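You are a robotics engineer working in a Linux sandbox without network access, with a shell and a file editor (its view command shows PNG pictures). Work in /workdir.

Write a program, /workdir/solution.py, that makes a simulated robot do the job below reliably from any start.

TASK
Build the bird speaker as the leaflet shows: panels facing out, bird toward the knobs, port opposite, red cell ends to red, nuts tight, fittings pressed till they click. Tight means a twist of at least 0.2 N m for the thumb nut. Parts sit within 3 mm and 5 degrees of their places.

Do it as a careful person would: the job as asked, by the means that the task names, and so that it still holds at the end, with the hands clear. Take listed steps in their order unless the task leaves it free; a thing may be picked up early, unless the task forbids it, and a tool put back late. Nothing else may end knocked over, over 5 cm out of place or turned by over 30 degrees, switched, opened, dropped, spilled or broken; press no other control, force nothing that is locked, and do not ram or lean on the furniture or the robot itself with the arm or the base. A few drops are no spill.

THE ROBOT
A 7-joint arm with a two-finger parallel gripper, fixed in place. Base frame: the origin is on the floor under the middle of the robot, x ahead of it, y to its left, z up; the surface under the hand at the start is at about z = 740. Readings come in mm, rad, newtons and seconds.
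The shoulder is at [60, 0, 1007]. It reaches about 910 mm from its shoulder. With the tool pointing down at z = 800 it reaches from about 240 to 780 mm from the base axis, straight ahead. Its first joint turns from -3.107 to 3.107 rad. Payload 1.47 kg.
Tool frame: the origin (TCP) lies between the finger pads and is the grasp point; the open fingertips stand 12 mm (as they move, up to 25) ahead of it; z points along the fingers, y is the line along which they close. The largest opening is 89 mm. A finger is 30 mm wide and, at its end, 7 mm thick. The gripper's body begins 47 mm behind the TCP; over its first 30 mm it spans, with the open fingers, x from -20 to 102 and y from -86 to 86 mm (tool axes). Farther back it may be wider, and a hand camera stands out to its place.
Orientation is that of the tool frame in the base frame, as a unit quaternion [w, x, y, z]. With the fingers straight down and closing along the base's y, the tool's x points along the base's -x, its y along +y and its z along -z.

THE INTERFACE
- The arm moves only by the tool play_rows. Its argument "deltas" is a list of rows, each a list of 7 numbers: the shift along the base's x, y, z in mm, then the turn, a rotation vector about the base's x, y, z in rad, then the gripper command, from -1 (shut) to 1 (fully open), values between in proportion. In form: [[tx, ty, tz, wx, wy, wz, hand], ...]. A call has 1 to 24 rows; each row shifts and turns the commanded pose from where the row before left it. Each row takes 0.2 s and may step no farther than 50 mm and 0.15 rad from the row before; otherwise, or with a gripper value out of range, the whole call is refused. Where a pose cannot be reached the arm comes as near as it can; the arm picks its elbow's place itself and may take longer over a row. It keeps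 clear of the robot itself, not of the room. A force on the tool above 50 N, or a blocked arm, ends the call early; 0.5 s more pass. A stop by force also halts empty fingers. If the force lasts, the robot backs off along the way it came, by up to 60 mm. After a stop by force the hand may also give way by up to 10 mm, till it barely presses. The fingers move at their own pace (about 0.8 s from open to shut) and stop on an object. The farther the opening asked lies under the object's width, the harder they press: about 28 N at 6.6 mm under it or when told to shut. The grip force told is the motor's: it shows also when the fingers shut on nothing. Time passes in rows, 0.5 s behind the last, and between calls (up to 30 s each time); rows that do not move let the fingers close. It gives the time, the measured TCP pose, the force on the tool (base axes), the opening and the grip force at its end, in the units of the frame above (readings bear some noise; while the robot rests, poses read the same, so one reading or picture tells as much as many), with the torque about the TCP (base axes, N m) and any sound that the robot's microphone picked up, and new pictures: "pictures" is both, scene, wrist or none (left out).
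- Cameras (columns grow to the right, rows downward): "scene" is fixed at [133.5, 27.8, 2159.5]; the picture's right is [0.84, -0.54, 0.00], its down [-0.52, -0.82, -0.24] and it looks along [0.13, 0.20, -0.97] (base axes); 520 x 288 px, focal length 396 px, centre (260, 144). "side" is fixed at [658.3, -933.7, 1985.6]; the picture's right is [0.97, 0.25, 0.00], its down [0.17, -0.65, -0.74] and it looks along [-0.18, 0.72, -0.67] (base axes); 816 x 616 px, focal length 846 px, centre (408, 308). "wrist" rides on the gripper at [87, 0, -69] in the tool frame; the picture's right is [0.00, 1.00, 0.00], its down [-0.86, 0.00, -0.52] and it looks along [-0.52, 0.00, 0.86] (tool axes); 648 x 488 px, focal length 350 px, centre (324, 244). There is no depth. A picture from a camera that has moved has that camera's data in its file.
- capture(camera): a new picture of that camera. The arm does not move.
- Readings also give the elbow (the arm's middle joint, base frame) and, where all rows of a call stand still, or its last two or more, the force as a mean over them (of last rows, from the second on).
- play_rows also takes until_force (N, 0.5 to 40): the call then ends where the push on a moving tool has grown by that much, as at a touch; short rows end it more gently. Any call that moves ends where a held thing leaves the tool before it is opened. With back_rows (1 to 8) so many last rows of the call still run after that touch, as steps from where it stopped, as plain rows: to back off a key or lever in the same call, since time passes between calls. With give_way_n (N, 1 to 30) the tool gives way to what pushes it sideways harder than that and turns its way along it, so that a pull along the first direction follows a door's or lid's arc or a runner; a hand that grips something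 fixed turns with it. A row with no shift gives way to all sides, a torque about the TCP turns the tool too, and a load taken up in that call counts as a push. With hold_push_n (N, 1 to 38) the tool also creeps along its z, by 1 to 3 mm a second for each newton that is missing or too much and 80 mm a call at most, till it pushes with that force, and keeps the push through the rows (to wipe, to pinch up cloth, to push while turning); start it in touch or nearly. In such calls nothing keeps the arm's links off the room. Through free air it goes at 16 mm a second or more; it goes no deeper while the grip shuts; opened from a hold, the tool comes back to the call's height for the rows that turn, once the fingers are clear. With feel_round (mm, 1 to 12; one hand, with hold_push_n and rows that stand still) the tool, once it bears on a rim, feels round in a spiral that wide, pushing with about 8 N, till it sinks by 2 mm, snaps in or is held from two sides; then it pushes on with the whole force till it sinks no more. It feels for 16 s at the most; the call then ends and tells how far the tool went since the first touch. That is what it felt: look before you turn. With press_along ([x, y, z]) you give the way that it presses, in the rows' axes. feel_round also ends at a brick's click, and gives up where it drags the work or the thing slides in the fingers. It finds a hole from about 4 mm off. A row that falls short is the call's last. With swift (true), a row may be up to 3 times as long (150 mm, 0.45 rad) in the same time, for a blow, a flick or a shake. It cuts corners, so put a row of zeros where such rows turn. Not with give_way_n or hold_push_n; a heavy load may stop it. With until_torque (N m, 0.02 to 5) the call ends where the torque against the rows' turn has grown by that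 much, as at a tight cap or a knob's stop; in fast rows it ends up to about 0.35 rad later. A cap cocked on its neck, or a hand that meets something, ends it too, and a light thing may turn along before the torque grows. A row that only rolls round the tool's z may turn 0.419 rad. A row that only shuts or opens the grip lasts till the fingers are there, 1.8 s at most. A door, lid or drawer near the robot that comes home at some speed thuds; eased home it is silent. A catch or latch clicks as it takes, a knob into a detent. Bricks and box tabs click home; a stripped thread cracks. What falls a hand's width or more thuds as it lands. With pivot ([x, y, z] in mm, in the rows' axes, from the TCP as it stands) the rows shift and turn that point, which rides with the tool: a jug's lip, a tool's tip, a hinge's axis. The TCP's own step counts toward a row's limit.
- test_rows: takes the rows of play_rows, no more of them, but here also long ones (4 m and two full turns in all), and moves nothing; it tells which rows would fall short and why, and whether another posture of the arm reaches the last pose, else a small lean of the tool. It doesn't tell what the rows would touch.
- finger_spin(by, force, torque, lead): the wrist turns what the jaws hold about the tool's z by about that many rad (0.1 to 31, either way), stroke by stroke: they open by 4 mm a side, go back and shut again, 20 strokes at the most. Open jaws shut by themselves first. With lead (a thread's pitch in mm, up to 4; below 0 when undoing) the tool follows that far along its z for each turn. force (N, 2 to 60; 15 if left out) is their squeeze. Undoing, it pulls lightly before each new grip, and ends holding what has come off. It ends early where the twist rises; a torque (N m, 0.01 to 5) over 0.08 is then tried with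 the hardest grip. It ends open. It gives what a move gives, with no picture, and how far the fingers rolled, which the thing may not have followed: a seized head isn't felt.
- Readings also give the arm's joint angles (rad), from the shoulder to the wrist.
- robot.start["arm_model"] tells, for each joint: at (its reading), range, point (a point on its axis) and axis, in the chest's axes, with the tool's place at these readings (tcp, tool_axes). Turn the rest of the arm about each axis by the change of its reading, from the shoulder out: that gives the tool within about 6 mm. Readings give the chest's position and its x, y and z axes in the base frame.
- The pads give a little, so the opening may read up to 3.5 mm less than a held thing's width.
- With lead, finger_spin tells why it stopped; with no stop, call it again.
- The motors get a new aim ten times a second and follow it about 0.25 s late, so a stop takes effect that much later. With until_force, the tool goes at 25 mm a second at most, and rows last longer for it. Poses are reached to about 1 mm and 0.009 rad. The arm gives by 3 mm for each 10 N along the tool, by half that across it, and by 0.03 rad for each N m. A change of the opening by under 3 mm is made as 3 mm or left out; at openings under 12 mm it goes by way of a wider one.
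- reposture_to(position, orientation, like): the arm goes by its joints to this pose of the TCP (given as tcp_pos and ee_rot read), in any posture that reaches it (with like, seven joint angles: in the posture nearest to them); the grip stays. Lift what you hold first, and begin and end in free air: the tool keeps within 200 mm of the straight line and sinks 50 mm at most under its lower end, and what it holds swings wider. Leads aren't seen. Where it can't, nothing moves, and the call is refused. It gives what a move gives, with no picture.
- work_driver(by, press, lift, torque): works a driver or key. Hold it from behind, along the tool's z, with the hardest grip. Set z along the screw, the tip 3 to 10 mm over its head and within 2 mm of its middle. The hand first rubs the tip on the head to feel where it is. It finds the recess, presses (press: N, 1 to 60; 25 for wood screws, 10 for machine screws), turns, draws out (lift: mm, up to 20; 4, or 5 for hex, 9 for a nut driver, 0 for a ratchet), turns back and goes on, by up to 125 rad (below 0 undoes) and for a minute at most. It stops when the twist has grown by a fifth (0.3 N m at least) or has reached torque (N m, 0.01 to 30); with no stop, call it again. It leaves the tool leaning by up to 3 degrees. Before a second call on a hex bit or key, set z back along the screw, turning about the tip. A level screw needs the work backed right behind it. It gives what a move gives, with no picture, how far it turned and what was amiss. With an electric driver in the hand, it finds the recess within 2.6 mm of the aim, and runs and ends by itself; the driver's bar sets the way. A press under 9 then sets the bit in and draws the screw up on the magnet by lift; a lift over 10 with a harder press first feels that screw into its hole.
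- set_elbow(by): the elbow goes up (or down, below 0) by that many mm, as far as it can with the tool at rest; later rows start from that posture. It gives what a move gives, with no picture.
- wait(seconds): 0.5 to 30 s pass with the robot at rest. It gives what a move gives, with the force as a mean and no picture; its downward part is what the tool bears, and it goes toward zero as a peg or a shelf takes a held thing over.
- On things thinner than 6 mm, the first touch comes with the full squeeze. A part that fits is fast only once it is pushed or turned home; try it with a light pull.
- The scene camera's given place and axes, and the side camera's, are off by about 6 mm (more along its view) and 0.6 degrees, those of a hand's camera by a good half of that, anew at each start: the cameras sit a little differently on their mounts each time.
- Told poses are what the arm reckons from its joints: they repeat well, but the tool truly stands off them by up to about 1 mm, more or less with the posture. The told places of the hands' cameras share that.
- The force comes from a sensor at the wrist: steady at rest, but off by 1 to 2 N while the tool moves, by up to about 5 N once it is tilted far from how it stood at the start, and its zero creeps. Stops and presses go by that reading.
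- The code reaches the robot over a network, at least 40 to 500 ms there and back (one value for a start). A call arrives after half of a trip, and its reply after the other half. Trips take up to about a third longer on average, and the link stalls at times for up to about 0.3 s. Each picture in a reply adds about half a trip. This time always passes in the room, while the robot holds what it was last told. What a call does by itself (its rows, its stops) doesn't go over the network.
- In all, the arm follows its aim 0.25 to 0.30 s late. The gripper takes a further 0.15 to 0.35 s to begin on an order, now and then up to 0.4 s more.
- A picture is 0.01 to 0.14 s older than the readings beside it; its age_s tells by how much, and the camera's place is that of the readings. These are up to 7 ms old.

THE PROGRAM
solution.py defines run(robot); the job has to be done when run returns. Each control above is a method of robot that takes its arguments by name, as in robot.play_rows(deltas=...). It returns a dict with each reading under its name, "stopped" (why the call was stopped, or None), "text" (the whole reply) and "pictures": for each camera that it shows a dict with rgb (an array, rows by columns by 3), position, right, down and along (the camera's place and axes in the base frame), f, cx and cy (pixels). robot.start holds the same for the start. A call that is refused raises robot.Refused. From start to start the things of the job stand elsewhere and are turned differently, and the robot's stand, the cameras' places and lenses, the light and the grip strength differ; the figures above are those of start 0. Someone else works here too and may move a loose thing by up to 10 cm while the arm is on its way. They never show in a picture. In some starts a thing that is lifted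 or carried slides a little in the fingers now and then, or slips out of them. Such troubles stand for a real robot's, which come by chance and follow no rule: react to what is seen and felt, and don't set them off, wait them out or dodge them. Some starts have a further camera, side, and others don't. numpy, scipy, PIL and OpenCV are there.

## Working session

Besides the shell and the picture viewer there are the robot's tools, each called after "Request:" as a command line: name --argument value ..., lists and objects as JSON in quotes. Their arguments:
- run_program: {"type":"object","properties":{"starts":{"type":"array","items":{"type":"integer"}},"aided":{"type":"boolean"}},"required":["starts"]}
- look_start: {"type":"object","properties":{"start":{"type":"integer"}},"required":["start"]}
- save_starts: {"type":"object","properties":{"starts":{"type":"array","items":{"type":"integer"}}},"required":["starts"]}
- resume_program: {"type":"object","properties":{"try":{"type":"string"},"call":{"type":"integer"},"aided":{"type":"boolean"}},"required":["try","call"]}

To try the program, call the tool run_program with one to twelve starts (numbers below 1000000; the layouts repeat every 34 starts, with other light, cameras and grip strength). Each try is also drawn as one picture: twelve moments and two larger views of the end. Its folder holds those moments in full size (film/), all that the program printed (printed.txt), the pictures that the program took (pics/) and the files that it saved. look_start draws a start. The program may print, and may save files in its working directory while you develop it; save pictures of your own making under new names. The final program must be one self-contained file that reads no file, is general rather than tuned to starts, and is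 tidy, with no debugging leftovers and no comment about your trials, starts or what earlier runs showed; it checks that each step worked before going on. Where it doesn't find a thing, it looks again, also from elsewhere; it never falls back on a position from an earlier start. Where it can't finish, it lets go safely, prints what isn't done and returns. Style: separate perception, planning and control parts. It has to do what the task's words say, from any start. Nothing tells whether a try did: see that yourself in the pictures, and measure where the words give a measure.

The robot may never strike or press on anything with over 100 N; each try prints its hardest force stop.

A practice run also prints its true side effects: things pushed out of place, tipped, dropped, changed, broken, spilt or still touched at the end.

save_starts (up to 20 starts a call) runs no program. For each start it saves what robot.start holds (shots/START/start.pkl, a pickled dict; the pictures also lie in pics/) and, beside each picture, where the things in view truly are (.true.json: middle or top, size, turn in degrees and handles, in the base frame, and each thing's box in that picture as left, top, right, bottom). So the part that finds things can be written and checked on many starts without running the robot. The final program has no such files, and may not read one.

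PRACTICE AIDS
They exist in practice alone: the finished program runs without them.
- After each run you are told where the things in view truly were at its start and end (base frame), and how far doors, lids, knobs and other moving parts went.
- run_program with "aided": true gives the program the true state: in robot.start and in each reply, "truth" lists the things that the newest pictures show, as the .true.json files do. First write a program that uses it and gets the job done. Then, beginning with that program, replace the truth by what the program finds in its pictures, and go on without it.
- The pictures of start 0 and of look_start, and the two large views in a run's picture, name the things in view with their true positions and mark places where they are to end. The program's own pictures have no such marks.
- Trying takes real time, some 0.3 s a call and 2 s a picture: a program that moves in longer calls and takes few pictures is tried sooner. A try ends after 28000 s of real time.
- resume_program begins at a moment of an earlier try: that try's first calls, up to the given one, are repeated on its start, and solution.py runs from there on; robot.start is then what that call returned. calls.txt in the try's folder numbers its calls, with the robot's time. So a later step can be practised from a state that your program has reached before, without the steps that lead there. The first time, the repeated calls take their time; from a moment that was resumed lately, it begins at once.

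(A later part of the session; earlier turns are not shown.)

```bash
cd /workdir; cat src/i_job.py
```

```text
# =============================================================================
# Control: the job
# =============================================================================

NUT_TWIST = 0.3     # N m; tight is 0.2
FIRM_PUSH = 43.0    # N
SEATED = 3.5        # mm; a part that seems higher over its seat is not down
TRIES = 12          # at a step
AIMS = 2            # at the seat, before the part is put down and taken anew


@dataclass
class Target:
    host: Thing         # the plinth or a tray
    seat: np.ndarray
    mouth: float
    catch: float = 0.0

    @property
    def frame(self):
        return self.host.frame @ self.seat


class Builder(Lookout):
    """Takes the parts one by one and puts them in their places."""

    def __init__(self, robot):
        super().__init__(robot)
        self.spoilt = []    # grips that met an obstacle in this step
        self.fast_at = 0    # the count of clicks when the part was taken
        self.tight = False

    @property
    def fast(self):
        return self.tight or self.arm.clicks > self.fast_at

    def spot(self, part, tool, opening):
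        """Looks at a part from just above the tool's pose. Tells whether it lies as was thought."""
        arm, before = self.arm, part.frame
        arm.set_hand(opening)
        self.travel(climb(tool, part.top + 25 - lowest(tool, []))[-1], look=True)
        if not self.scene.refit(part, [arm.view], fit_close if part.kind is PANEL else fit_standing):
            raise Setback(f"the {part.kind.name} is not where it was seen", before[:3, 3])
        return distance(part.frame, before) < 6 and angle_between(part.frame, before) < 0.15

    def grasp(self, part, grip):
        """Comes down round a part and shuts the fingers. Gives the part's pose in the hand."""
        arm = self.arm
        tool = grip.taking(part.frame)
        arm.settle(climb(tool, part.top + 3 - lowest(tool, []))[-1], within=0.8)
        arm.zero()
        if arm.feel([tool], 6, stride=3):
            arm.settle(tool, within=0.7)
        elif arm.tool[2, 3] > tool[2, 3] + 2.5:
            self.spoilt.append(grip)
            raise Setback(f"something is in the way of the {part.kind.name}", part.frame[:3, 3])
        arm.open_to(0)
        return self.check_grip(part, grip, tool)

    def grasp_relief(self, part, grip):
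        """Sets the fingertips on a panel's face and draws them along it, up to the relief."""
        arm = self.arm
        tool = grip.taking(part.frame)
        arm.move([tool @ pose(-20 * Z)])
        arm.settle(tool @ pose(-6 * Z), within=0.8)
        arm.zero()
        arm.feel([tool @ pose(10 * Z)], 3, stride=1)
        arm.play([arm.aim] * 2)
        tips = arm.tool @ pose((finger_length(arm.opening) - 0.3 * norm(arm.force)) * Z)
        for opening, asked in ((grip.width + 4, grip.width + 4), (grip.width, grip.width - 3)):
            arm.set_hand(asked)
            arm.play([tips @ pose(-finger_length(opening) * Z)] * 3)
        return self.check_grip(part, grip, arm.tool)

    def check_grip(self, part, grip, tool):
        """Gives the part's pose in the hand, if the fingers have shut on it."""
        arm = self.arm
        error = twist_of(inverse(tool) @ arm.tool)
        note("grip", arm.opening, arm.reply["grip_force"], arm.force, error)
        if not grip.holds(arm.opening, 1.3):
            self.spoilt += [grip] if part.fallen else []
            arm.open_to(grip.coming)
            if part.kind in PARTS:
                self.scene.lose(part)
            raise Setback(f"the fingers missed the {part.kind.name}", part.frame[:3, 3])
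        return pose((-error[0], 0, -error[2]), (0, -error[4], 0)) @ inverse(grip.tool)

    def lift(self, part, grip, held):
        arm = self.arm
        self.hold = Hold(part, grip, held)
        self.scene.loose.remove(part)
        arm.feel([shifted(arm.aim, 15 * Z)], 25)
        self.fast_at = arm.clicks
        self.check_hold()

    def fetch(self, part, goals, grips):
        """Takes a part so that it can be brought to one of the goals; gives that goal."""
        scene = self.scene
        if part.kind is PANEL and not part.fallen:
            self.face_panel(part)
        for _ in range(3):
            plan = plan_transfer(part.kind, part.frame, goals, scene.obstacles(without=part), scene.bench, grips)
            if plan is None:
                raise Setback(f"no grip takes the {part.kind.name} to its place", part.frame[:3, 3])
            note("plan", plan.cost, plan.grip.cost, plan.grip.tip, np.arccos(-plan.grip.tool[2, 2]))
            if self.spot(part, plan.grip.taking(part.frame), plan.grip.coming):
                break
        self.lift(part, plan.grip, (self.grasp_relief if plan.grip.light else self.grasp)(part, plan.grip))
        return plan.goal

    def prise_up(self, panel, prise):
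        """Pinches an edge of a lying panel and swings it up."""
        arm = self.arm
        self.spoilt.append(prise)
        tool, opening = prise.arrival(panel.frame)
        if not self.spot(panel, tool @ pose(-25 * Z), opening):
            raise Setback("the panel has moved", panel.middle)
        tool, _ = prise.arrival(panel.frame)
        arm.move([tool @ pose(-25 * Z)])
        arm.settle(tool @ pose(-14 * Z), within=0.6)
        arm.zero()
        arm.feel([tool @ pose(4 * prise.steep * Z)], 4, stride=1.2)
        arm.play([arm.aim] * 2)
        note("landed", twist_of(inverse(tool) @ arm.tool), arm.force)
        if prise.steep:
            arm.draw_along(prise.lean(panel.frame), 13)
        arm.open_to(0)
        note("pinched", arm.opening, arm.reply["grip_force"], arm.force)
        if arm.opening > 6:
            arm.play(arm.rows_through([tool for tool, _ in prise.swing(panel.frame) if tool[2, 3] > arm.tool[2, 3] + 3], 6))
        note("swung", arm.opening, arm.reply["grip_force"], arm.force, arm.hitch)
        self.lift(panel, prise.grip, self.check_grip(panel, prise.grip, arm.tool))
        self.spoilt.remove(prise)

    def holds(self):
        return self.hold.grip.holds(self.arm.opening, 3)

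    def check_hold(self):
        if not self.holds():
            raise Setback(f"the {self.hold.part.kind.name} has left the fingers")

    def measure(self, others=()):
        """Measures in the newest picture where the part lies in the hand. Tells whether it shows there."""
        hold = self.hold
        self.check_hold()
        fit = fit_held(self.arm.view, hold.part.kind, hold.held, hold.grip, others)
        note("held", fit.support, twist_of(fit.frame @ hold.grip.tool))
        shows = fit.support > (0.2 if distance(fit.frame, hold.held) < 1 else 0.35)
        if shows:
            hold.held = fit.frame
        return shows

    def sight(self, target):
        """Measures in the newest picture where the part lies in the hand, and where its host is."""
        arm, hold = self.arm, self.hold
        measured = self.measure()
        load = [(hold.part.shape, arm.tool @ hold.held)]
        found = self.scene.follow(target.host, [arm.view], load)
        show("sight", [arm.view], [*load, (target.host.shape, target.host.frame)], False)
        if not measured:
            raise Setback(f"the {hold.part.kind.name} lies oddly in the hand")
        if not found:
            raise Setback(f"the {target.host.kind.name} is not where it was seen", host=target.host)
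        slide = hold.held @ hold.grip.tool
        if norm(slide[:3, 3]) > 3 or norm(turn_of(slide)) > 0.05:
            if plan_goal(self.scene, hold.part.kind, hold.grip, hold.held, [target.frame]) is None:
                raise Setback(f"the {hold.part.kind.name} has slid too far in the fingers")

    def over(self, target, height):
        """The tool's pose with the part at that height above its seat."""
        return shifted(target.frame, height * Z) @ inverse(self.hold.held)

    def height_over(self, target):
        return (self.arm.tool @ self.hold.held)[2, 3] - target.frame[2, 3]

    def aim_at(self, target):
        """Brings the part just over the mouth of its seat. The last stretch is felt, as the part may have sagged."""
        arm = self.arm
        tool = self.over(target, target.mouth + 4)
        self.travel([tool, *self.way_up(tool)][-1], look=True)
        self.sight(target)
        for _ in range(3):
            self.travel(climb(self.over(target, target.mouth + 4), 10)[-1], look=True)
            self.sight(target)
            arm.zero()
            if arm.feel([self.over(target, target.mouth + 2)], 4, stride=3):
                arm.settle(self.over(target, target.mouth + 1.5), self.hold.held[:3, 3])
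                state(self, "aimed", target)
                return
            state(self, "early", target)
        raise Setback(f"something is in the {self.hold.part.kind.name}'s way")

    def sink(self, target):
        """Goes down till the part bears on something; slowly at first and at last."""
        arm, height = self.arm, self.height_over(target)
        levels = [level for count, level in enumerate(np.arange(height - 1.5, -3.1, -1.5)) if count < 4 or level < 12 or count % 3 == 0]
        arm.play([shifted(arm.aim, (level - height) * Z) for level in levels], until_force=5.0)
        state(self, "down", target)
        self.check_hold()
        return self.height_over(target)

    def insert(self, target):
        """Lowers the part into what guides it, and feels about where it catches on an edge."""
        arm, hold, kind = self.arm, self.hold, self.hold.part.kind
        inside = max(target.catch, 1.5)
        for attempt in range(4):
            height = self.sink(target)
            if kind.snug or inside < height < target.mouth - 15:
                arm.press(kind.snug * (1 + attempt / 3) or 10, height)
                state(self, "press", target)
                arm.relax()
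            if self.fast:
                return
            held = hold.held
            if kind is CARD or self.height_over(target) > inside:
                arm.look()
                self.measure(around(target.frame, self.scene.obstacles(), 200))
                show("stuck", [arm.view], [(kind.shape, arm.tool @ hold.held)])
                state(self, "measured", target)
            height = self.height_over(target)
            if height < inside:
                return
            if attempt == 3 or kind is PANEL and height > target.mouth - 15 > 0 and hold.tries < AIMS:
                break
            if height > target.mouth - 3 and norm((arm.tool @ (held - hold.held))[:2, 3]) > 1.2:
                arm.move(climb(arm.aim, 5))
                arm.settle(self.over(target, target.mouth + 1.5), hold.held[:3, 3])
            elif height > target.mouth - 3 and attempt == 1:
                arm.feel_round(2.5)
            else:
                arm.rub(1.0 + 0.3 * attempt, 0.015 + 0.005 * attempt, hold.held[:3, 3])
            state(self, "round", target)
            arm.relax()
        raise Setback(f"the {kind.name} does not go in")

    def press_home(self, target):
        """Presses the part onto its seat, till it clicks or the fingers begin to slide on it."""
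        self.arm.press(30 if target.catch else 8, self.height_over(target) + 1.8)
        state(self, "press", target)
        self.arm.relax()

    def thumb_home(self, kind, frame, height):
        """Presses a fitting home with the fingertips, harder than a grip bears."""
        arm = self.arm
        press = plan_press(self.scene, kind, frame)
        if press is None:
            raise Setback(f"the fingertips cannot get at the {kind.name}")
        tool = frame @ press.tool
        arm.open_to(0)
        self.travel(shifted(tool, (height + 12) * Z))
        arm.settle(shifted(tool, (height + 4) * Z), within=0.6)
        arm.zero()
        arm.feel([shifted(tool, -2 * Z)], 5, stride=1.5)
        note("thumb touch", press.cost, twist_of(inverse(tool) @ arm.tool), arm.force)
        arm.press(FIRM_PUSH, 8)
        note("thumb press", twist_of(inverse(tool) @ arm.tool), arm.force, arm.clicks)
        arm.relax()
        arm.move(climb(arm.aim, 40), stride=15)

    def screw_on(self, frame, left):
        """Spins a nut down what is left of its thread, till it does not yield to the full twist."""
        arm = self.arm
        for _ in range(8):
            rolled, stopped = arm.spin(31, force=15, torque=NUT_TWIST, lead=THREAD_PITCH)
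            note("spin", rolled, stopped, carry(inverse(frame), arm.tool[:3, 3]), arm.opening, arm.reply["stopped"])
            if stopped and rolled < 0.3:
                self.tight = True
                return
            left = max(left - rolled * THREAD_PITCH / (2 * np.pi), 0)
            centre = carry(frame, NUT.grips[0].tool[:3, 3] + (left + 2.5) * Z)
            arm.settle(flat(*centre, yaw_of(arm.tool)) @ DOWNWARD, within=0.5)

    def tighten(self, frame, height):
        """Goes back to a nut that is on its rod, and screws it down."""
        arm = self.arm
        plan = plan_transfer(NUT, frame, [frame], self.scene.obstacles(), self.scene.bench, NUT.grips)
        if plan is None:
            raise Setback("the fingers cannot get at the nut")
        tool = shifted(frame, (height + 2.5) * Z) @ plan.grip.tool
        arm.set_hand(plan.grip.coming)
        self.travel(shifted(tool, 15 * Z))
        if arm.feel([tool], 6, stride=3):
            self.screw_on(frame, height)
        arm.move(climb(arm.aim, 45), stride=15)

    def let_go(self):
        arm, hold = self.arm, self.hold
        arm.relax()
        arm.open_to(hold.grip.going + max(arm.opening - hold.grip.width, 0))
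        self.hold = None
        if abs(arm.tool[2, 1]) > 0.5:   # one finger is under the part
            arm.move([arm.aim @ pose(-25 * Z)], stride=5)
        arm.move(climb(arm.aim, 45), stride=15, look=True)
        return hold.part

    def set_in_slot(self, seat):
        part = self.hold.part
        tray = self.scene.tray_of(part.kind)
        target = Target(tray, inverse(tray.frame) @ seat, part.kind.slot_depth)
        self.hold.tries, self.hold.slotted = AIMS, self.hold.slotted + 1
        self.aim_at(target)
        self.insert(target)
        self.press_home(target)
        part.frame = self.arm.tool @ self.hold.held
        self.let_go()
        self.scene.loose.append(part)

    def lay_down(self, goal):
        """Lowers the part till it touches, lets go and looks how it has come to lie."""
        arm, hold = self.arm, self.hold
        hold.tries = AIMS
        self.travel(shifted(goal, 30 * Z) @ inverse(hold.held), look=True)
        self.measure()
        tool = goal @ inverse(hold.held)
        arm.settle(shifted(tool, 12 * Z), within=0.8)
        arm.zero()
        arm.feel([shifted(tool, -9 * Z)], 3.5, stride=1.5)
        hold.part.frame = arm.tool @ hold.held
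        note("laid", twist_of(inverse(goal) @ hold.part.frame), arm.force)
        self.scene.lose(self.let_go())
        self.inspect(hold.part.middle)

    def put_down(self):
        """Puts the part in the hand down, upright if the grip allows it."""
        scene, hold, kind = self.scene, self.hold, self.hold.part.kind
        for goals in berths(scene, kind, slots=hold.slotted < 2):
            goal = plan_goal(scene, kind, hold.grip, hold.held, goals)
            if goal is not None:
                return self.set_in_slot(goal) if kind.slots and tilt_of(goal) < UPRIGHT else self.lay_down(goal)
        return self.lay_down(resting_place(scene, kind, self.arm.tool @ hold.held))

    def take_fallen(self, part):
        """Takes up a fallen part. A panel is best taken by its top edge, else by its relief or by any edge."""
        scene, panel = self.scene, part.kind is PANEL
        self.keep_limber()
        prise = panel and plan_prise(scene, part, [0], self.spoilt, EASY_PLAN)
        righting = not prise and plan_righting(scene, part, self.spoilt)
        if righting:
            return self.fetch(part, *righting)
        prise = prise or panel and plan_prise(scene, part, range(4), self.spoilt)
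        if prise:
            return self.prise_up(part, prise)
        scene.lose(part)
        raise Setback(f"the fallen {part.kind.name} cannot be taken up", part.middle)

    def right_fallen(self):
        """Puts each fallen part down upright; it may have to be taken several times on the way."""
        for _ in range(6):
            part = max((part for part in self.scene.loose if part.fallen), key=lambda part: part.top, default=None)
            if part is None:
                return
            self.take_fallen(part)
            self.put_down()

    def draw_plinth_closer(self):
        """Slides the plinth toward the robot, by the card's socket, where a nut would be out of reach."""
        arm, scene, plinth = self.arm, self.scene, self.scene.plinth
        goal = plan_plinth_place(scene)
        if goal is None:
            return
        grip = min(PLINTH.grips, key=lambda grip: grip.cost + strain(plinth.frame @ grip.tool) + strain(goal @ grip.tool))
        arm.set_hand(grip.coming)
        self.travel(self.way_up(plinth.frame @ grip.tool)[-1], look=True)
        if not scene.follow(plinth, [arm.view]):
            raise Setback("the plinth is not where it was seen")
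        self.grasp(plinth, grip)
        arm.feel([goal @ grip.tool], 20, stride=4)
        plinth.frame = flat(*(arm.tool @ inverse(grip.tool))[:2, 3], scene.bench, yaw_of(arm.tool @ inverse(grip.tool)))
        arm.open_to(grip.coming)
        arm.move(self.way_up(arm.aim), stride=15, look=True)
        if not scene.follow(plinth, [arm.view]):
            raise Setback("the plinth is not where it was put")

    def choose(self, step, goals):
        """The part for a step and the grips to take it by. A far panel is first parked in an emptied slot."""
        scene, kind = self.scene, step.kind
        self.seek(kind)
        if kind is CARD:    # its socket takes it more readily than its slot does
            grips = [grip for grip in CARD.fall.grips if grip not in self.spoilt]
            part = plan_pick(scene, [part for part in scene.all_of(CARD) if part.fallen], goals, grips)
            if part:
                return part, grips
        self.right_fallen()
        if kind is PANEL:
            self.name_panels()
        parts = [part for part in scene.all_of(kind) if part.face == step.face and not part.fallen]
        if not parts:
            raise Setback(f"the {step.name} is not to be seen")
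        grips = [grip for grip in kind.grips if grip not in self.spoilt] or kind.grips
        if kind is PANEL:
            part = plan_pick(scene, parts, goals, straight(grips), EASY_PLAN)
            if part:
                return part, straight(grips)
            parking = plan_parking(scene, parts, goals)
            if parking:
                self.set_in_slot(self.fetch(*parking, PANEL.grips))
                return parking[0], straight(grips)
        return plan_pick(scene, parts, goals, grips) or parts[0], grips

    def bring(self, step):
        """Takes a part to its seat, makes it fast as far as the grip allows, and lets go."""
        arm, scene, hold = self.arm, self.scene, self.hold
        goals = twins(step.kind, scene.plinth.frame @ step.seat)
        goal = plan_goal(scene, step.kind, hold.grip, hold.held, goals) if hold and hold.tries < AIMS else None
        if goal is None:
            if hold:
                self.put_down()
            self.keep_limber()
            part, grips = self.choose(step, goals)
            goal = self.fetch(part, goals, grips)
        self.hold.tries += 1
        target = Target(scene.plinth, inverse(scene.plinth.frame) @ goal, step.mouth, step.catch)
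        self.aim_at(target)
        self.insert(target)
        if step.kind is NUT:
            arm.relax()
            self.hold = None
            self.screw_on(target.frame, THREAD)
            arm.move(climb(arm.aim, 45), stride=15, look=True)
        else:
            if not self.fast:
                self.press_home(target)
            self.let_go()

    def find_on_seat(self, step, views=None):
        """The pose of the step's part if it lies on its seat or just over it, else None."""
        scene = self.scene
        place = scene.plinth.frame @ step.seat
        views = views or self.look_round(place[:3, 3], height=min(place[2, 3] - scene.bench, 60))
        if not scene.follow(scene.plinth, views, [(step.kind.shape, place)]):
            return None
        return scene.fit_on_seat(views, step)

    def fit(self, step):
        """One try at a step. An earlier try may have left the part in the hand, or on its seat."""
        scene, kind = self.scene, step.kind
        limit = step.catch + SEATED
        scene.loose = [part for part in scene.loose if distance(part.frame, scene.plinth.frame @ step.seat) > limit]
        frame = self.find_on_seat(step) if not self.hold and scene.missing(kind) > 0 else None
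        if frame is None:
            self.bring(step)
            frame = self.find_on_seat(step, [self.arm.view])
            if frame is None or frame[2, 3] > scene.bench + step.seat[2, 3] + limit:
                frame = self.find_on_seat(step)
        place = scene.plinth.frame @ step.seat
        if frame is None:
            raise Setback(f"the {step.name} is not in its place", place[:3, 3])
        height = max(frame[2, 3] - place[2, 3], 0.0)
        if height > limit:
            scene.loose.append(Thing(kind, frame, step.face))
            raise Setback(f"the {step.name} has not gone down to its seat")
        if step.catch and not self.fast:
            if kind is NUT:
                self.tighten(place, height)
            else:
                self.thumb_home(kind, place, height)
            if not self.fast:
                raise Setback(f"the {step.name} is not fast")
            if self.find_on_seat(step, [self.arm.look()]) is None and self.find_on_seat(step) is None:
                raise Setback(f"the {step.name} has left its place", place[:3, 3])

    def free_hand(self):
        """Gets the hand into free air. It lets go of a part that is stuck."""
        arm = self.arm
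        arm.relax()
        if self.hold and not arm.feel(self.way_up(arm.aim), 7) and self.holds():
            note("jammed", arm.force)
            self.let_go()
        try:
            arm.move(self.way_up(arm.aim), stride=10)
        except Setback:
            if norm(arm.force) < 10:
                arm.straighten_elbow()
            arm.move(self.way_up(arm.aim), stride=10)

    def recover(self, setback):
        """Gets the hand clear, and brings what is known of the bench up to date."""
        arm, scene, place = self.arm, self.scene, setback.place
        if self.hold and not self.holds():
            self.hold.part.frame = arm.tool @ self.hold.held
            scene.lose(self.hold.part)
            place, self.hold = arm.tool[:3, 3], None
        self.free_hand()
        self.keep_limber()
        if not scene.plinth or not scene.loose:
            return
        if not self.hold:
            arm.set_hand(FULL_OPENING)
        if place is None and setback.host in scene.trays.values():
            scene.follow(setback.host, self.look_round(setback.host.frame[:3, 3], 10), lost=True)
        elif place is None:
            if not scene.follow(scene.plinth, self.look_round(carry(scene.plinth.frame, (0, -20, 0)), 60)):
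                self.find_plinth()
        elif not self.hold:
            self.inspect(place)

    def persist(self, action, *details):
        """Tries an action till it works. Tells whether it did."""
        self.spoilt, self.fast_at, self.tight, setback = [], self.arm.clicks, False, None
        for _ in range(TRIES):
            try:
                if setback:
                    self.recover(setback)
                action(*details)
                return True
            except Setback as error:
                setback = error
            except (self.arm.robot.Refused, ArithmeticError, LookupError, ValueError) as error:
                note(traceback.format_exc())
                setback = Setback(f"a call or a reckoning failed ({error})")
            note("SETBACK", setback, setback.place)
            print(f"Setback: {setback}.")
        return False

    def wind_up(self):
        """Puts down what is still in the hand, and takes the hand clear of the work."""
        if self.hold:
            self.put_down()
        self.free_hand()

    def run(self):
        scene = self.scene
        if scene.plinth or self.persist(self.survey):
            self.persist(self.draw_plinth_closer)
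            checkpoint(self, scene.to_do[0])
            while scene.to_do and self.persist(self.fit, scene.to_do[0]):
                scene.build(scene.to_do[0])
                if scene.to_do: checkpoint(self, scene.to_do[0])
        self.persist(self.wind_up)
        print(f"Not done: {', '.join(step.name for step in scene.to_do)}." if scene.to_do else "The bird speaker is built.")


def run(robot):
    Builder(robot).run()
```

```bash
cd /workdir; cat src/g_arm.py src/h_look.py
```

```text
# =============================================================================
# Control: the arm and the gripper
# =============================================================================


class Setback(Exception):
    """Something did not go as planned; the step can be tried again, after a new look at the place."""

    def __init__(self, reason, place=None, host=None):
        super().__init__(reason)
        self.place = place  # where loose parts may have moved
        self.host = host    # a tray that may have slid


class Arm:
    """Moves the tool between poses, and keeps its newest readings."""

    def __init__(self, robot):
        self.robot = robot
        self.mount = np.eye(4)
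        self.offsets = []
        self.asked = FULL_OPENING
        self.clicks = 0
        self.hitch = None   # why the last move ended early
        self.tare = np.zeros(3)
        self._read(robot.start)
        self.aim = self.tool

    def _read(self, reply):
        self.reply = reply
        self.opening = reply["width"]
        self.force = np.array(reply["force"]) - self.tare
        self.swivel, self.roll = reply["joint angles"][2], reply["joint angles"][6]
        self.clicks += "snap" in reply["text"] or "click" in reply["text"]
        picture = (reply.get("pictures") or {}).get("wrist")
        if picture:
            self.view = View(picture, self.opening, self.mount)
            self.tool = self.view.tool
            self.offsets.append(self.tool[:3, 3] - reply["tcp_pos"])
        else:
            turn = Rotation.from_quat(np.roll(reply["ee_rot"], -1)).as_rotvec()
            self.tool = pose(reply["tcp_pos"] + np.median(self.offsets, axis=0), turn)

    def play(self, poses, openings=(), **options):
        """Runs through the poses, one to a row, the first ones with these openings. Tells whether it came to their end."""
        poses, openings = list(poses), iter(openings)
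        while poses:
            part, poses, rows = poses[:24], poses[24:], []
            for a, b in zip([self.aim] + part, part):
                self.set_hand(next(openings, self.asked))
                rows.append([*(b - a)[:3, 3].tolist(), *turn_of(b @ inverse(a)).tolist(), 2 * self.asked / FULL_OPENING - 1])
            self._read(self.robot.play_rows(deltas=rows, **{
                key: value for key, value in options.items() if key != "pictures" or not poses}))
            self.aim = part[-1]
            short = distance(self.aim, self.tool) - norm(self.force) * 0.35 + 100 * max(angle_between(self.aim, self.tool) - 0.05, 0)
            self.hitch = self.reply["stopped"] or short > 12 and "hold_push_n" not in options and "it fell short"
            if self.hitch or short > 2.5:
                self.aim = self.tool
            if self.hitch:
                return False
        return True

    def rows_through(self, waypoints, stride):
        poses, start, roll = [], self.aim, self.roll
        for waypoint in waypoints:
            poses += glide(start, waypoint, roll, stride)
            start, roll = waypoint, roll if angle_between(start, waypoint) < 0.2 else wrist_of(waypoint)[1]
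        return poses

    def move(self, waypoints, stride=40.0, look=False):
        """Goes through free air."""
        poses = self.rows_through(waypoints, stride)
        poses.append(poses[-1] if poses else self.aim)
        if not self.play(poses, **({"pictures": "wrist"} if look else {})):
            raise Setback("the arm was stopped: " + self.hitch)
        miss = twist_of(inverse(self.aim) @ self.tool)
        self.aim = self.aim @ pose(0.5 * miss[:3], 0.3 * miss[3:])

    def look(self):
        self.play([self.aim], pictures="wrist")
        return self.view

    def feel(self, waypoints, force, stride=5.0, **options):
        """Goes slowly till something pushes back with the force. Tells whether the way was free."""
        return self.play(self.rows_through(waypoints, stride), until_force=float(force), **options)

    def settle(self, goal, point=(0, 0, 0), within=0.3):
        """Brings a point that rides with the tool to its goal; the joints take their aims in steps."""
        for attempt in range(8):
            self.move([goal], stride=20)
            miss = carry(goal, point) - carry(self.tool, point)
            if norm(miss[:2]) < within + 0.06 * attempt and abs(miss[2]) < 1:
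                break
        if norm(miss) > 2.5:
            raise Setback("the arm does not get to its place")

    def zero(self):
        """Takes the present force reading for no force."""
        self.tare = self.tare + self.force
        self.force = np.zeros(3)

    def press(self, force, depth):
        """Pushes straight down, harder and harder, till something clicks or the force or the depth is reached."""
        start, clicks = self.tool, self.clicks
        outward = np.r_[unit(start[:2, 3] - SHOULDER[:2]), 0]
        for _ in range(24):
            goal = force if self.clicks == clicks else 7.0
            if self.force[2] > goal - 1.5 or self.tool[2, 3] < start[2, 3] - depth:
                break
            sideways = (0.6 * (start - self.tool)[:3, 3] + 0.1 * self.force) * (1, 1, 0)
            deeper = np.clip(0.3 * (goal - self.force[2]), 0.5, 1.8)
            if not self.play([shifted(self.aim, sideways - deeper * (Z + 0.3 * outward))] * 2):
                break
            trace("push", twist_of(self.tool)[:3] - twist_of(start)[:3], self.force, self.clicks)

    def relax(self):
        """Takes the load off the tool, so that it does not spring when it lets go."""
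        for _ in range(5):
            if norm(self.force) < 4:
                break
            outward = np.r_[unit(self.tool[:2, 3] - SHOULDER[:2]), 0]
            back = 0.25 * (self.force[2] - 2) * (Z + 0.3 * outward) + 0.12 * self.force * (1, 1, 0)
            self.play([shifted(self.aim, back)] * 2)

    def feel_round(self, radius):
        self.play([self.aim] * 4, hold_push_n=8.0, press_along=[0, 0, -1], feel_round=float(radius))
        self.aim = shifted(self.tool, -self.force * (0.15, 0.15, 0.3))

    def rub(self, radius, turn, point):
        """Slides in a small spiral, out and in again, under a light push."""
        phase = np.arange(1, 25) / 24
        sizes, angles = np.sin(np.pi * phase), 6 * np.pi * phase
        centre = carry(self.aim, point)
        rows = [flat(*(centre + radius * size * np.array([np.cos(angle), np.sin(angle), 0])), turn * size * np.sin(0.7 * angle))
                @ shifted(self.aim, -centre) for size, angle in zip(sizes, angles)]
        self.play(rows, hold_push_n=4.0, press_along=[0, 0, -1])
        self.aim = shifted(self.tool, -self.force * (0.15, 0.15, 0.3))

    def set_hand(self, opening):
        """The fingers go to this opening during the next move."""
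        self.asked = float(np.clip(opening, 0, FULL_OPENING))

    def open_to(self, opening):
        self.set_hand(opening)
        self.play([self.aim] * 2)

    def draw_along(self, stages, force):
        """Goes in one go through poses, each with its opening, and shuts. The fingertip that
        touches the work at the outset bears on it with the force, which eases as the fingers close."""
        self.press(force, 7)
        first, widest = stages[0]
        sunk = first[2, 3] + finger_length(self.opening) - finger_length(widest) - self.aim[2, 3]
        rows = [(shifted(tool, (0.15 * force * (1 - opening / widest) - sunk) * Z), opening)
                for (start, _), (goal, opening) in zip(stages[:1] + stages, stages) for tool in glide(start, goal, self.roll, 10)]
        note("  preload", sunk, self.force)
        self.play([tool for tool, _ in rows], [opening * (opening > 28) for _, opening in rows[1:]] + [0])
        note("  drawn", self.opening, self.reply["grip_force"], self.force, self.hitch)

    def straighten_elbow(self):
        """Takes the posture with the elbow upright, from which the wrist turns equally far both ways."""
        turn = np.roll(Rotation.from_matrix(self.tool[:3, :3]).as_quat(), 1)
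        like = [float(bearing(self.tool)), -0.3, 0, 2.1, 0, 1.35, float(wrist_of(self.tool)[1])]
        try:
            self._read(self.robot.reposture_to(position=list(self.reply["tcp_pos"]), orientation=turn.tolist(), like=like))
        except self.robot.Refused:
            return
        self.aim = self.tool

    def spin(self, angle, **options):
        """Turns what is between the fingers. Tells how far they rolled, and whether the twist stopped them."""
        self._read(self.robot.finger_spin(by=float(angle), **options))
        self.aim = self.tool
        self.set_hand(self.opening)
        rolled = re.search(r"fingers rolled: (-?[\d.]+)", self.reply["text"])
        return abs(float(rolled[1])) if rolled else 0.0, "twist" in (self.reply["stopped"] or "")


# =============================================================================
# Control: looking about
# =============================================================================


@dataclass
class Hold:
    part: Thing
    grip: Grip
    held: np.ndarray    # the part's pose in the tool's frame
    tries: int = 0      # how often it has been aimed at its seat
    slotted: int = 0    # and at a slot in its tray


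class Lookout:
    """Carries the hand over the bench, and takes the pictures from which the scene is known."""

    def __init__(self, robot):
        self.arm = Arm(robot)
        self.scene = Scene()
        self.hold = None

    @property
    def load(self):
        return [(self.hold.part.shape, self.hold.held)] if self.hold else []

    def way_up(self, tool):
        return climb(tool, self.scene.bench + HEADROOM - lowest(tool, self.load))

    def travel(self, goal, look=False):
        """Goes up into free air, across, and down to the goal."""
        arm = self.arm
        if norm((goal - arm.aim)[:2, 3]) < 10 and angle_between(goal, arm.aim) < 0.1:
            arm.move([goal], look=look)
        else:
            arm.move([*self.way_up(arm.aim), *self.way_up(goal)[::-1], goal], look=look)

    def look_at(self, target, eye, heading=None, headroom=HEADROOM):
        tool = viewpoint(self.scene, target, eye, self.arm.tool, self.load, heading, headroom)
        if tool is None:
            raise Setback("no view of the place can be had")
        self.travel(tool, look=True)
        self.arm.view.carried = self.load
        return self.arm.view

    def overlook(self, direction, radius, height):
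        spoke = np.array([np.cos(direction), np.sin(direction), 0])
        foot = SHOULDER * (1, 1, 0) + self.scene.bench * Z
        return self.look_at(foot + radius * spoke, foot + (radius - 70) * spoke + height * Z, heading=direction)

    def look_round(self, place, height, twist=0.0, far=300.0, headroom=HEADROOM):
        """Views from three sides of a place at this height over the bench."""
        target = np.r_[place[:2], self.scene.bench + height]
        toward = np.arctan2(*(SHOULDER - target)[1::-1]) + twist
        eyes = [target + far * np.array([0.433 * np.cos(toward + turn), 0.433 * np.sin(toward + turn), 1]) for turn in (-1.9, 0, 1.9)]
        return [self.look_at(target, eye, headroom=headroom) for eye in eyes]

    def sweep(self):
        """Views of the bench to both sides of the plinth."""
        frame = self.scene.plinth.frame
        radius = norm(frame[:2, 3] - SHOULDER[:2]) + 70
        return [self.overlook(bearing(frame) + side, radius, 400) for side in (-0.4, 0.4)]

    def find_plinth(self):
        """Looks from high up, in one direction after the other. Gives the view that shows the plinth."""
        scene = self.scene
        first = bearing(scene.plinth.frame if scene.plinth else self.arm.tool)
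        for turn in (0, 0.4, -0.4, 0.9, -0.9, 1.5, -1.5):
            view = self.overlook(first + turn, 570, 520)
            middle = SHOULDER + 570 * np.array([np.cos(first + turn), np.sin(first + turn), 0])
            shape = scene.plinth.shape if scene.plinth else PLINTH.shape
            for certainty, frame in find([view], replace(PLINTH, shape=shape), scene.rest(PLINTH), middle, 400):
                note("plinth found", certainty, frame[:3, 3])
                if certainty > 0.15:
                    scene.plinth = scene.plinth or Thing(PLINTH, frame)
                    scene.plinth.frame = frame
                    return view
        raise Setback("the plinth is not to be seen")

    def calibrate(self, wide):
        scene, views = self.scene, [wide]
        centre, middle = scene.plinth.frame[:3, 3], bearing(scene.plinth.frame)
        for turn, height, pitch in ((2.2, 200, 0), (0.8, 270, 0.35), (-0.8, 210, -0.2), (-2.2, 270, 0.2)):
            tool = flat(*centre[:2], scene.bench + height, middle + turn) @ DOWNWARD
            tool = tool @ pose((0, 0, height - 40), pitch * Y) @ pose((0, 0, 40 - height))
            self.travel(drawn_in(tool, EASY_STRETCH + 10), look=True)
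            views.append(self.arm.view)
        support = scene.calibrate(views)
        note("calibration", support, twist_of(self.arm.mount), scene.bench)
        if support < 0.4:
            self.arm.mount[:] = np.eye(4)
            raise Setback("the views of the plinth disagree")
        scene.read_holders(views[1:])

    def limber_up(self):
        """Takes the hand to a place from which the arm can set its elbow upright, and does so."""
        arm, height = self.arm, self.scene.bench + 360
        arm.move([*climb(arm.aim, height - arm.aim[2, 3]), flat(340, 290, height, 0.8) @ DOWNWARD])
        arm.straighten_elbow()

    def keep_limber(self):
        if abs(self.arm.swivel) > 1.25:
            self.limber_up()

    def survey(self):
        scene = self.scene
        self.limber_up()
        views = [self.find_plinth()]
        self.calibrate(views[0])
        views += self.sweep()
        centre = scene.plinth.frame[:3, 3]
        for _, frame in find(views, LEAFLET, scene.rest(LEAFLET), centre, 400):
            scene.leaflet = Thing(LEAFLET, frame)
        for tray, kinds, height in ((FITTINGS_TRAY, FITTINGS, 20), (CASE_TRAY, CASE, 60)):
            scene.locate(views, [kind for kind in kinds if kind is not CARD], centre, 520)
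            if not scene.all_of(*kinds):
                raise Setback(f"the {tray.name} is not to be seen")
            places = np.array([thing.frame[:2, 3] for thing in scene.all_of(*kinds)])
            middle = np.mean(np.percentile(places, (15, 85), axis=0), axis=0)
            close = self.look_round(middle, height)
            scene.locate(close, kinds, middle, 280)
            if not (scene.all_of(kinds[0]) and scene.locate_tray(close, tray, scene.all_of(*kinds))):
                raise Setback(f"the {tray.name} is not to be made out")
        for kind in PARTS:
            self.seek(kind)
        show("survey", views, scene.obstacles(), False)

    def inspect(self, place, twist=0.0):
        """Brings what is known of a place up to date. What turns up there is looked at more closely."""
        scene, views = self.scene, self.look_round(place, 35, twist)
        for part in scene.review(views, place, 160):
            if part.fallen or abs(part.frame[2, 3] - scene.rest(part.kind)[2, 3]) > 1.5 or part.kind.fall.mark:
                close = self.look_round(part.middle, part.middle[2] - scene.bench, twist + 0.6, 135 + part.kind.radius, 35)
                scene.lose(part)
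                scene.retrieve(close + views[1:2], part.kind, part.middle, 15 + part.kind.radius / 2)

    def seek(self, kind):
        """Looks for the parts of a kind that are not accounted for: over the whole bench, then closely where they may be."""
        scene, frame = self.scene, self.scene.plinth.frame
        for twist in (0.5, -0.5):
            if scene.missing(kind) > 0:
                note("lacking", kind.name)
                views = [self.overlook(bearing(frame) + side + 0.2 * twist, radius, 380)
                         for side, radius in ((-0.7, 560), (-0.3, 720), (0, 450), (0.3, 720), (0.7, 560))]
                for place in scene.hints(views, kind):
                    if scene.missing(kind) > 0:
                        self.inspect(place, twist)

    def face_panel(self, panel, side=0):
        """Looks at the near or the far side of a panel, where its lean shows."""
        turn = sorted(spaced(2), key=lambda turn: turned(panel.frame, turn)[:2, 1] @ (SHOULDER - panel.frame[:3, 3])[:2])[side]
        front = turned(upright(panel.frame), turn)
        view = self.look_at(carry(front, (0, 0, 55)), carry(front, (0, -170, 260)))
        if not panel.face:
            panel.frame = panel.frame @ flat(0, 0, 0, turn)
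        if not self.scene.refit(panel, [view], fit_leaning):
            raise Setback("a panel is not where it was seen", front[:3, 3])
        return view

    def name_panels(self):
        """Reads each panel's relief, from the side that faces the robot first."""
        for panel in (panel for panel in self.scene.all_of(PANEL) if not panel.face and not panel.fallen):
            readings = []
            for side in (0, 1):
                view = self.face_panel(panel, side)
                readings.append((*read_panel(view, panel.frame), panel.frame, carving(view, panel.frame)))
                if readings[-1][0] > PLAIN_BACK:
                    break
            _, panel.face, panel.frame, panel.carving = max(readings, key=lambda reading: reading[0])
```

```bash
cd /workdir; cat src/f_plan.py
```

```text
# =============================================================================
# Planning: what the arm can reach, where it can pass and how it takes a part
# =============================================================================

SHOULDER = np.array([60.0, 0.0, 1007.0])
UPPER_ARM, FOREARM, WRIST_OFFSET = 297.7, 351.2, 76.0
EASY_STRETCH, FULL_STRETCH, FULL_ROLL, FULL_TILT = 615.0, 641.0, 2.93, 1.22
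HEADROOM = 162.0    # above this height over the bench the way is free
EASY_PLAN = 8.0     # a plan that costs more comes close to an obstacle or to the end of the reach
BRUSH = 1.5         # the hand's shape is drawn so much too large


def wrist_of(tool):
    """The wrist's distance from the shoulder, and the last joint's angle."""
    axis = tool[:3, 2]
    flange = tool[:3, 3] - WRIST * axis - SHOULDER
    ahead = unit(flange * (1, 1, 0))
    span = norm(flange - WRIST_OFFSET * ahead)
    bend = np.arccos(min((span ** 2 + FOREARM ** 2 - UPPER_ARM ** 2) / (2 * span * FOREARM), 1))
    slope = np.arcsin(flange[2] / span) - bend - 0.22
    forearm = np.cos(slope) * ahead + np.sin(slope) * Z
    outward = unit(forearm - axis * (forearm @ axis))
    plumb = wrap(np.arctan2(ahead[1], ahead[0]) - np.arctan2(tool[1, 0] + tool[0, 1], tool[0, 0] - tool[1, 1]))
    roll = plumb + wrap(np.arctan2(-outward @ tool[:3, 1], outward @ tool[:3, 0]) - plumb)
    return norm(flange - WRIST_OFFSET * outward), roll


def strain(tool):
    """How awkward a pose is for the arm; infinite where it is out of reach."""
    tilt = np.pi - tilt_of(tool)
    if tilt > FULL_TILT:
        return np.inf
    stretch, roll = wrist_of(tool)
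    cramped = norm(carry(tool, -WRIST * Z)[:2] - SHOULDER[:2]) < 240
    if cramped or stretch > FULL_STRETCH or abs(roll) > FULL_ROLL:
        return np.inf
    return 0.08 * roll ** 2 + 5 * max(0.0, abs(roll) - 2.5) + max(0.0, stretch - 605) / 15 + 4 * max(0.0, tilt - 0.8)


def bearing(frame):
    return np.arctan2(*(frame[1::-1, 3] - SHOULDER[1::-1]))


def heading_and_lean(tool, roll):
    """Splits a tool's turn into one about the vertical, counted as the last joint does, and a lean."""
    normal = np.cross(-Z, tool[:3, 2])
    lean = unit(normal) * np.arctan2(norm(normal), -tool[2, 2])
    straight = bearing(tool) - roll
    return straight + wrap(yaw_of(pose(turn=-lean) @ tool) - straight), lean


def glide(start, goal, roll, stride):
    """Poses along a straight line that turn the way round which the last joint allows."""
    heading, lean = heading_and_lean(start, roll)
    last_heading, last_lean = heading_and_lean(goal, roll if angle_between(start, goal) < 0.2 else wrist_of(goal)[1])
    turn = np.hypot(last_heading - heading, norm(last_lean - lean))
    count = int(np.ceil(max(distance(start, goal) / stride, turn / 0.12, 1)))
    return [pose(start[:3, 3] + k * (goal - start)[:3, 3], lean + k * (last_lean - lean))
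            @ flat(0, 0, 0, heading + k * (last_heading - heading)) @ DOWNWARD
            for k in np.arange(1, count + 1) / count]


def drawn_in(tool, stretch):
    """The pose, shifted toward the base till the arm is stretched no farther than this."""
    inward = np.r_[unit(SHOULDER[:2] - tool[:2, 3]), 0]
    while wrist_of(tool)[0] > stretch and norm(SHOULDER[:2] - tool[:2, 3]) > 200:
        tool = shifted(tool, inward)
    return tool


def climb(tool, rise):
    """Poses that go straight up, and in toward the base where the arm's reach ends."""
    poses, count = [], int(np.ceil(max(rise, 0) / 20))
    for _ in range(count):
        tool = drawn_in(shifted(tool, rise / count * Z), FULL_STRETCH + 2)
        poses.append(tool)
    return poses


def lowest(tool, load):
    """The height of the lowest point of the hand and of what it holds."""
    points = [carry(tool, hand_shape(round(FULL_OPENING / 2)).skin)]
    points += [carry(tool @ held, shape.skin) for shape, held in load]
    return np.vstack(points)[:, 2].min()


def visit_cost(tool, grip, opening, part, obstacles, bench):
    """What it costs to come down to a pose, to open or shut there, and to leave with or without the part."""
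    hand, held = hand_shape(round(opening)), inverse(grip.tool)
    if carry(tool, hand_shape(round(grip.width)).skin)[:, 2].min() < bench + 1:
        return np.inf
    obstacles = [(shape, frame) for shape, frame in obstacles if distance(frame, tool) < 480]
    gap = gap_between(hand, tool, obstacles)
    for above in climb(tool, bench + HEADROOM - lowest(tool, [(part, held)])):
        if gap < -BRUSH:
            break
        gap = gap_between(hand, above, obstacles, gap)
        if norm(above[:2, 3] - tool[:2, 3]) > 0.5:
            free = above[2, 3] > tool[2, 3] + 25
            gap = min(gap, gap_between(part, above @ held, obstacles) - 2 * BRUSH) if free else -np.inf
    return np.inf if gap < -BRUSH else 3 * (1 - gap / 12) ** 2 + 4 * max(0.0, 1 - gap)


def twins(kind, frame):
    """The poses in which a part looks as it does in this one."""
    return [frame @ flat(0, 0, 0, yaw) for yaw in spaced(kind.symmetry or 24)]


@dataclass
class Transfer:
    grip: Grip
    goal: np.ndarray
    cost: float


def plan_transfer(kind, frame, goals, obstacles, bench, grips):
    """The cheapest grip that takes the part from its pose to one of the goals, or None."""
    strains, visits = {}, {}

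    def cached(table, tool, work, *details):
        key = tuple(np.round(tool[:3].ravel() + 1e-4, 2))
        if key not in table:
            table[key] = work(tool, *details)
        return table[key]

    options = []
    for grip in grips:
        overlean = max(norm(grip.tipped(frame)[:2, 2]) - SLOT_LEAN + 0.02, 0.0) if grip.tip else 0.0
        taking = grip.cost + 80 * overlean + strain(grip.taking(frame)) if overlean < 0.13 else np.inf
        if np.isfinite(taking):
            options += [Transfer(grip, goal, taking + cached(strains, goal @ grip.tool, strain)) for goal in goals]
    best = Transfer(None, None, np.inf)
    for option in sorted(options, key=lambda option: option.cost):
        grip = option.grip
        for tool, opening in ((grip.taking(frame), grip.coming), (option.goal @ grip.tool, grip.going)):
            if option.cost < best.cost:
                option.cost += cached(visits, tool, visit_cost, grip, opening, kind.shape, obstacles, bench)
        if option.cost < best.cost:
            best = option
    return best if best.grip else None


def straight(grips):
    """The grips that bear a push."""
    return [grip for grip in grips if norm(grip.tool[:2, 3]) < 5 and grip.tool[2, 2] < -0.95]


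def plan_pick(scene, parts, goals, grips, limit=np.inf):
    """Of several like parts, the one that is easiest to take to one of the goals; None if none costs under the limit."""
    plans = [(plan_transfer(part.kind, part.frame, goals, scene.obstacles(without=part), scene.bench, grips), part) for part in parts]
    return min(((plan.cost, part) for plan, part in plans if plan and plan.cost < limit),
               key=lambda entry: entry[0], default=(None, None))[1]


def plan_goal(scene, kind, grip, held, goals):
    """The goal to which a part is best brought as it lies in the hand, or None."""
    grip = replace(grip, tool=inverse(held))
    costs = [strain(goal @ grip.tool) for goal in goals]
    costs = [cost + visit_cost(goal @ grip.tool, grip, grip.going, kind.shape, scene.obstacles(), scene.bench)
             if np.isfinite(cost) else cost for cost, goal in zip(costs, goals)]
    return goals[np.argmin(costs)] if np.isfinite(min(costs, default=np.inf)) else None


def plan_press(scene, kind, frame):
    """How the fingertips best press on a part in its place."""
    plan = plan_transfer(kind, frame, [frame], scene.obstacles(), scene.bench, kind.presses)
    return plan and plan.grip


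def plan_parking(scene, panels, goals):
    """A panel, and the seats in a free slot from which a straight grip can take it on; or None."""
    for slot in sorted(scene.free_slots(PANEL), key=lambda slot: distance(slot, pose(SHOULDER))):
        seats = [seat for seat in either_way(slot) if plan_pick(scene, [Thing(PANEL, seat)], goals, straight(PANEL.grips), EASY_PLAN)]
        panel = plan_pick(scene, panels, seats, PANEL.grips)
        if panel:
            return panel, seats
    return None


def open_places(scene, count=8):
    """The roomiest places within easy reach, in the trays and on the strip of bench between them."""
    first, second = (carry(tray.frame, np.outer(np.linspace(-100, 100, 9), Y)) for tray in scene.trays.values())
    points = np.vstack([first + share * (second - first) for share in np.linspace(-0.15, 1.15, 40)])
    taken = cKDTree(np.vstack([carry(frame, shape.skin)[:, :2] for shape, frame in scene.obstacles()]))
    worth = np.minimum(taken.query(points[:, :2])[0], 45) - 0.1 * np.abs(norm(points[:, :2] - SHOULDER[:2]) - 520)
    places = []
    for point in points[np.argsort(-worth)]:
        if len(places) < count and scene.floor_at(point) < scene.bench + DECK and all(norm(point - other) > 45 for other in places):
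            places.append(point)
    return places


def berths(scene, kind, slots=True):
    """Sets of poses in which a part can be put down; the best set first."""
    if kind.slots and slots:
        yield [seat for slot in scene.free_slots(kind) for seat in either_way(slot)]
    if kind is PANEL:
        others = [(thing.shape, thing.frame) for thing in scene.loose]
        for slope, angles in ((0.17, [0.0]), (0.6, spaced(4))):
            poses = [spun(scene.tray_of(kind).frame @ perch @ pose(turn=(slope - np.pi / 2) * X), angle) for perch in PERCHES for angle in angles]
            yield [frame for frame in poses if gap_between(kind.shape, frame, others) > 4]
    places, drop = open_places(scene), 1.0 if kind is POST else 6.0
    for turn in kind.fall.releases:
        poses = [flat(*place[:2], 0, bearing(pose(place)) + yaw) @ kind.lying(turn, scene.floor_at(place) + drop)
                 for place in places for yaw in spaced(8)]
        yield [frame for frame in poses if gap_between(kind.shape, frame, around(frame, scene.obstacles(), 400)) > 4]


def resting_place(scene, kind, frame):
    """Where a part can be put down just as it is turned."""
    place = open_places(scene)[0]
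    return flat(*place[:2], 0) @ kind.lying(pose(turn=turn_of(frame)), scene.floor_at(place) + 6)


def plan_righting(scene, part, spoilt):
    """The best set of berths to which a fallen part can be taken, and the grips for it; or None."""
    kind, others = part.kind, scene.obstacles(without=part)
    grips = [grip for grip in (RELIEF_GRIPS.get(part.face, []) if kind is PANEL else kind.fall.grips) if grip not in spoilt]
    for goals in berths(scene, kind):
        if plan_transfer(kind, part.frame, goals, others, scene.bench, grips):
            return goals, grips
    return None


def prise_cost(scene, prise, frame, others):
    """What it costs to come to a lying panel's edge and to swing it up."""
    tool, opening = prise.arrival(frame)
    tips = carry(tool, finger_shape(round(opening)).skin)
    low = tips[np.argmin(tips[:, 2])]
    gap = gap_between(hand_shape(round(opening)), tool, others, min(2 * (low[2] - scene.floor_at(low)), 12))
    if gap < 0:
        return np.inf
    start = tool @ pose(-25 * Z)
    swing = prise.swing(frame)
    way = [(above, opening) for above in (tool @ pose(-12 * Z), start, *climb(start, scene.bench + HEADROOM - lowest(start, [])))]
    way += prise.lean(frame)[::3] + swing + [(above, 8) for above in climb(swing[-1][0], 100)]
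    for tool, opening in way:
        gap = gap_between(hand_shape(round(opening)), tool, others, gap)
        if gap < -BRUSH:
            return np.inf
    swept = gap_between(PANEL.shape, swing[-1][0] @ pose(-15 * Z) @ inverse(prise.grip.tool), others)
    return strain(swing[-1][0]) + 3 * (1 - gap / 12) ** 2 + 4 * max(0.0, 1 - gap) + max(0.0, -swept)


def plan_prise(scene, panel, quarters, spoilt, limit=np.inf):
    """The cheapest way to take a lying panel by one of these edges; None if none costs under the limit."""
    others, failures = around(panel.frame, scene.obstacles(without=panel), 520), [prise.quarter for prise in spoilt if isinstance(prise, Prise)]
    options = [(prise.cost + 4 * failures.count(prise.quarter) + strain(prise.arrival(panel.frame)[0]), prise)
               for prise in prises(bool(panel.frame[2, 1] < 0)) if prise.quarter in quarters and prise not in spoilt]
    best = None
    for cost, prise in sorted(options, key=lambda option: option[0]):
        if cost >= limit:
            break
        cost += prise_cost(scene, prise, panel.frame, others)
        if cost < limit:
            limit, best = cost, prise
    note("prise", limit, best and (best.quarter, best.bite, best.reach, best.rock))
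    return best


def plan_plinth_place(scene):
    """A place close by at which the arm reaches all the nuts and panels with ease; None if the plinth stands so."""
    tools = [step.seat @ flat(0, 0, step.mouth) @ step.kind.grips[0].tool for step in scene.to_do if step.kind in (NUT, PANEL)]
    start = scene.plinth.frame

    def overreach(frame):
        return max(max(wrist_of(frame @ tool)[0] for tool in tools) - EASY_STRETCH, 0.0)

    if not tools or overreach(start) < 8:
        return None
    options = []
    for way, slant, yaw in itertools.product((20, 30, 40), both_ways(0.4), both_ways(0.12, 0.24, 0.36)):
        toward = bearing(start) + np.pi + slant
        frame = turned(shifted(start, (way * np.cos(toward), way * np.sin(toward), 0)), yaw)
        options.append((overreach(frame) + 0.1 * way + 15 * abs(yaw) + abs(slant), frame))
    others = scene.obstacles(without=scene.plinth)
    room = min(gap_between(scene.plinth.shape, start, others), 8)
    return next((frame for _, frame in sorted(options, key=lambda option: option[0])
                 if gap_between(scene.plinth.shape, frame, others) >= room), None)


def viewpoint(scene, target, eye, present, load, heading, headroom):
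    """A pose that puts the camera at the eye, or as near as the arm can, with the target well in view."""
    inward, hand = np.r_[unit(SHOULDER[:2] - eye[:2]), 0], hand_shape(round(FULL_OPENING))
    headings = spaced(24) if heading is None else heading + np.array(both_ways(0.2, 0.4))
    for retreat in np.arange(0, 400, 20):
        place, options = eye + retreat * inward, []
        for yaw, pitch in itertools.product(headings, np.arange(-0.3, 0.95, 0.15)):
            tool = flat(0, 0, 0, yaw) @ DOWNWARD @ pose(turn=pitch * Y)
            tool[:3, 3] = place - carry(tool, CAMERA[:3, 3])
            right, down, along = carry(inverse(tool @ CAMERA), target)
            aside = np.hypot(right / along, down / along + 0.12)
            if along > 0 and aside < 0.3:
                cost = strain(tool) + 4 * aside + abs(pitch) + 0.3 * angle_between(tool, present)
                options.append((cost, tool))
        for cost, tool in sorted(options, key=lambda option: option[0]):
            height = lowest(tool, load) - scene.bench
            if np.isfinite(cost) and height > headroom and all(
                    gap_between(hand, above, scene.obstacles(), 25) >= 25 for above in [tool, *climb(tool, HEADROOM - height)]):
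                return tool
        eye = eye + (5 if headroom == HEADROOM else 15) * Z
    return None
```

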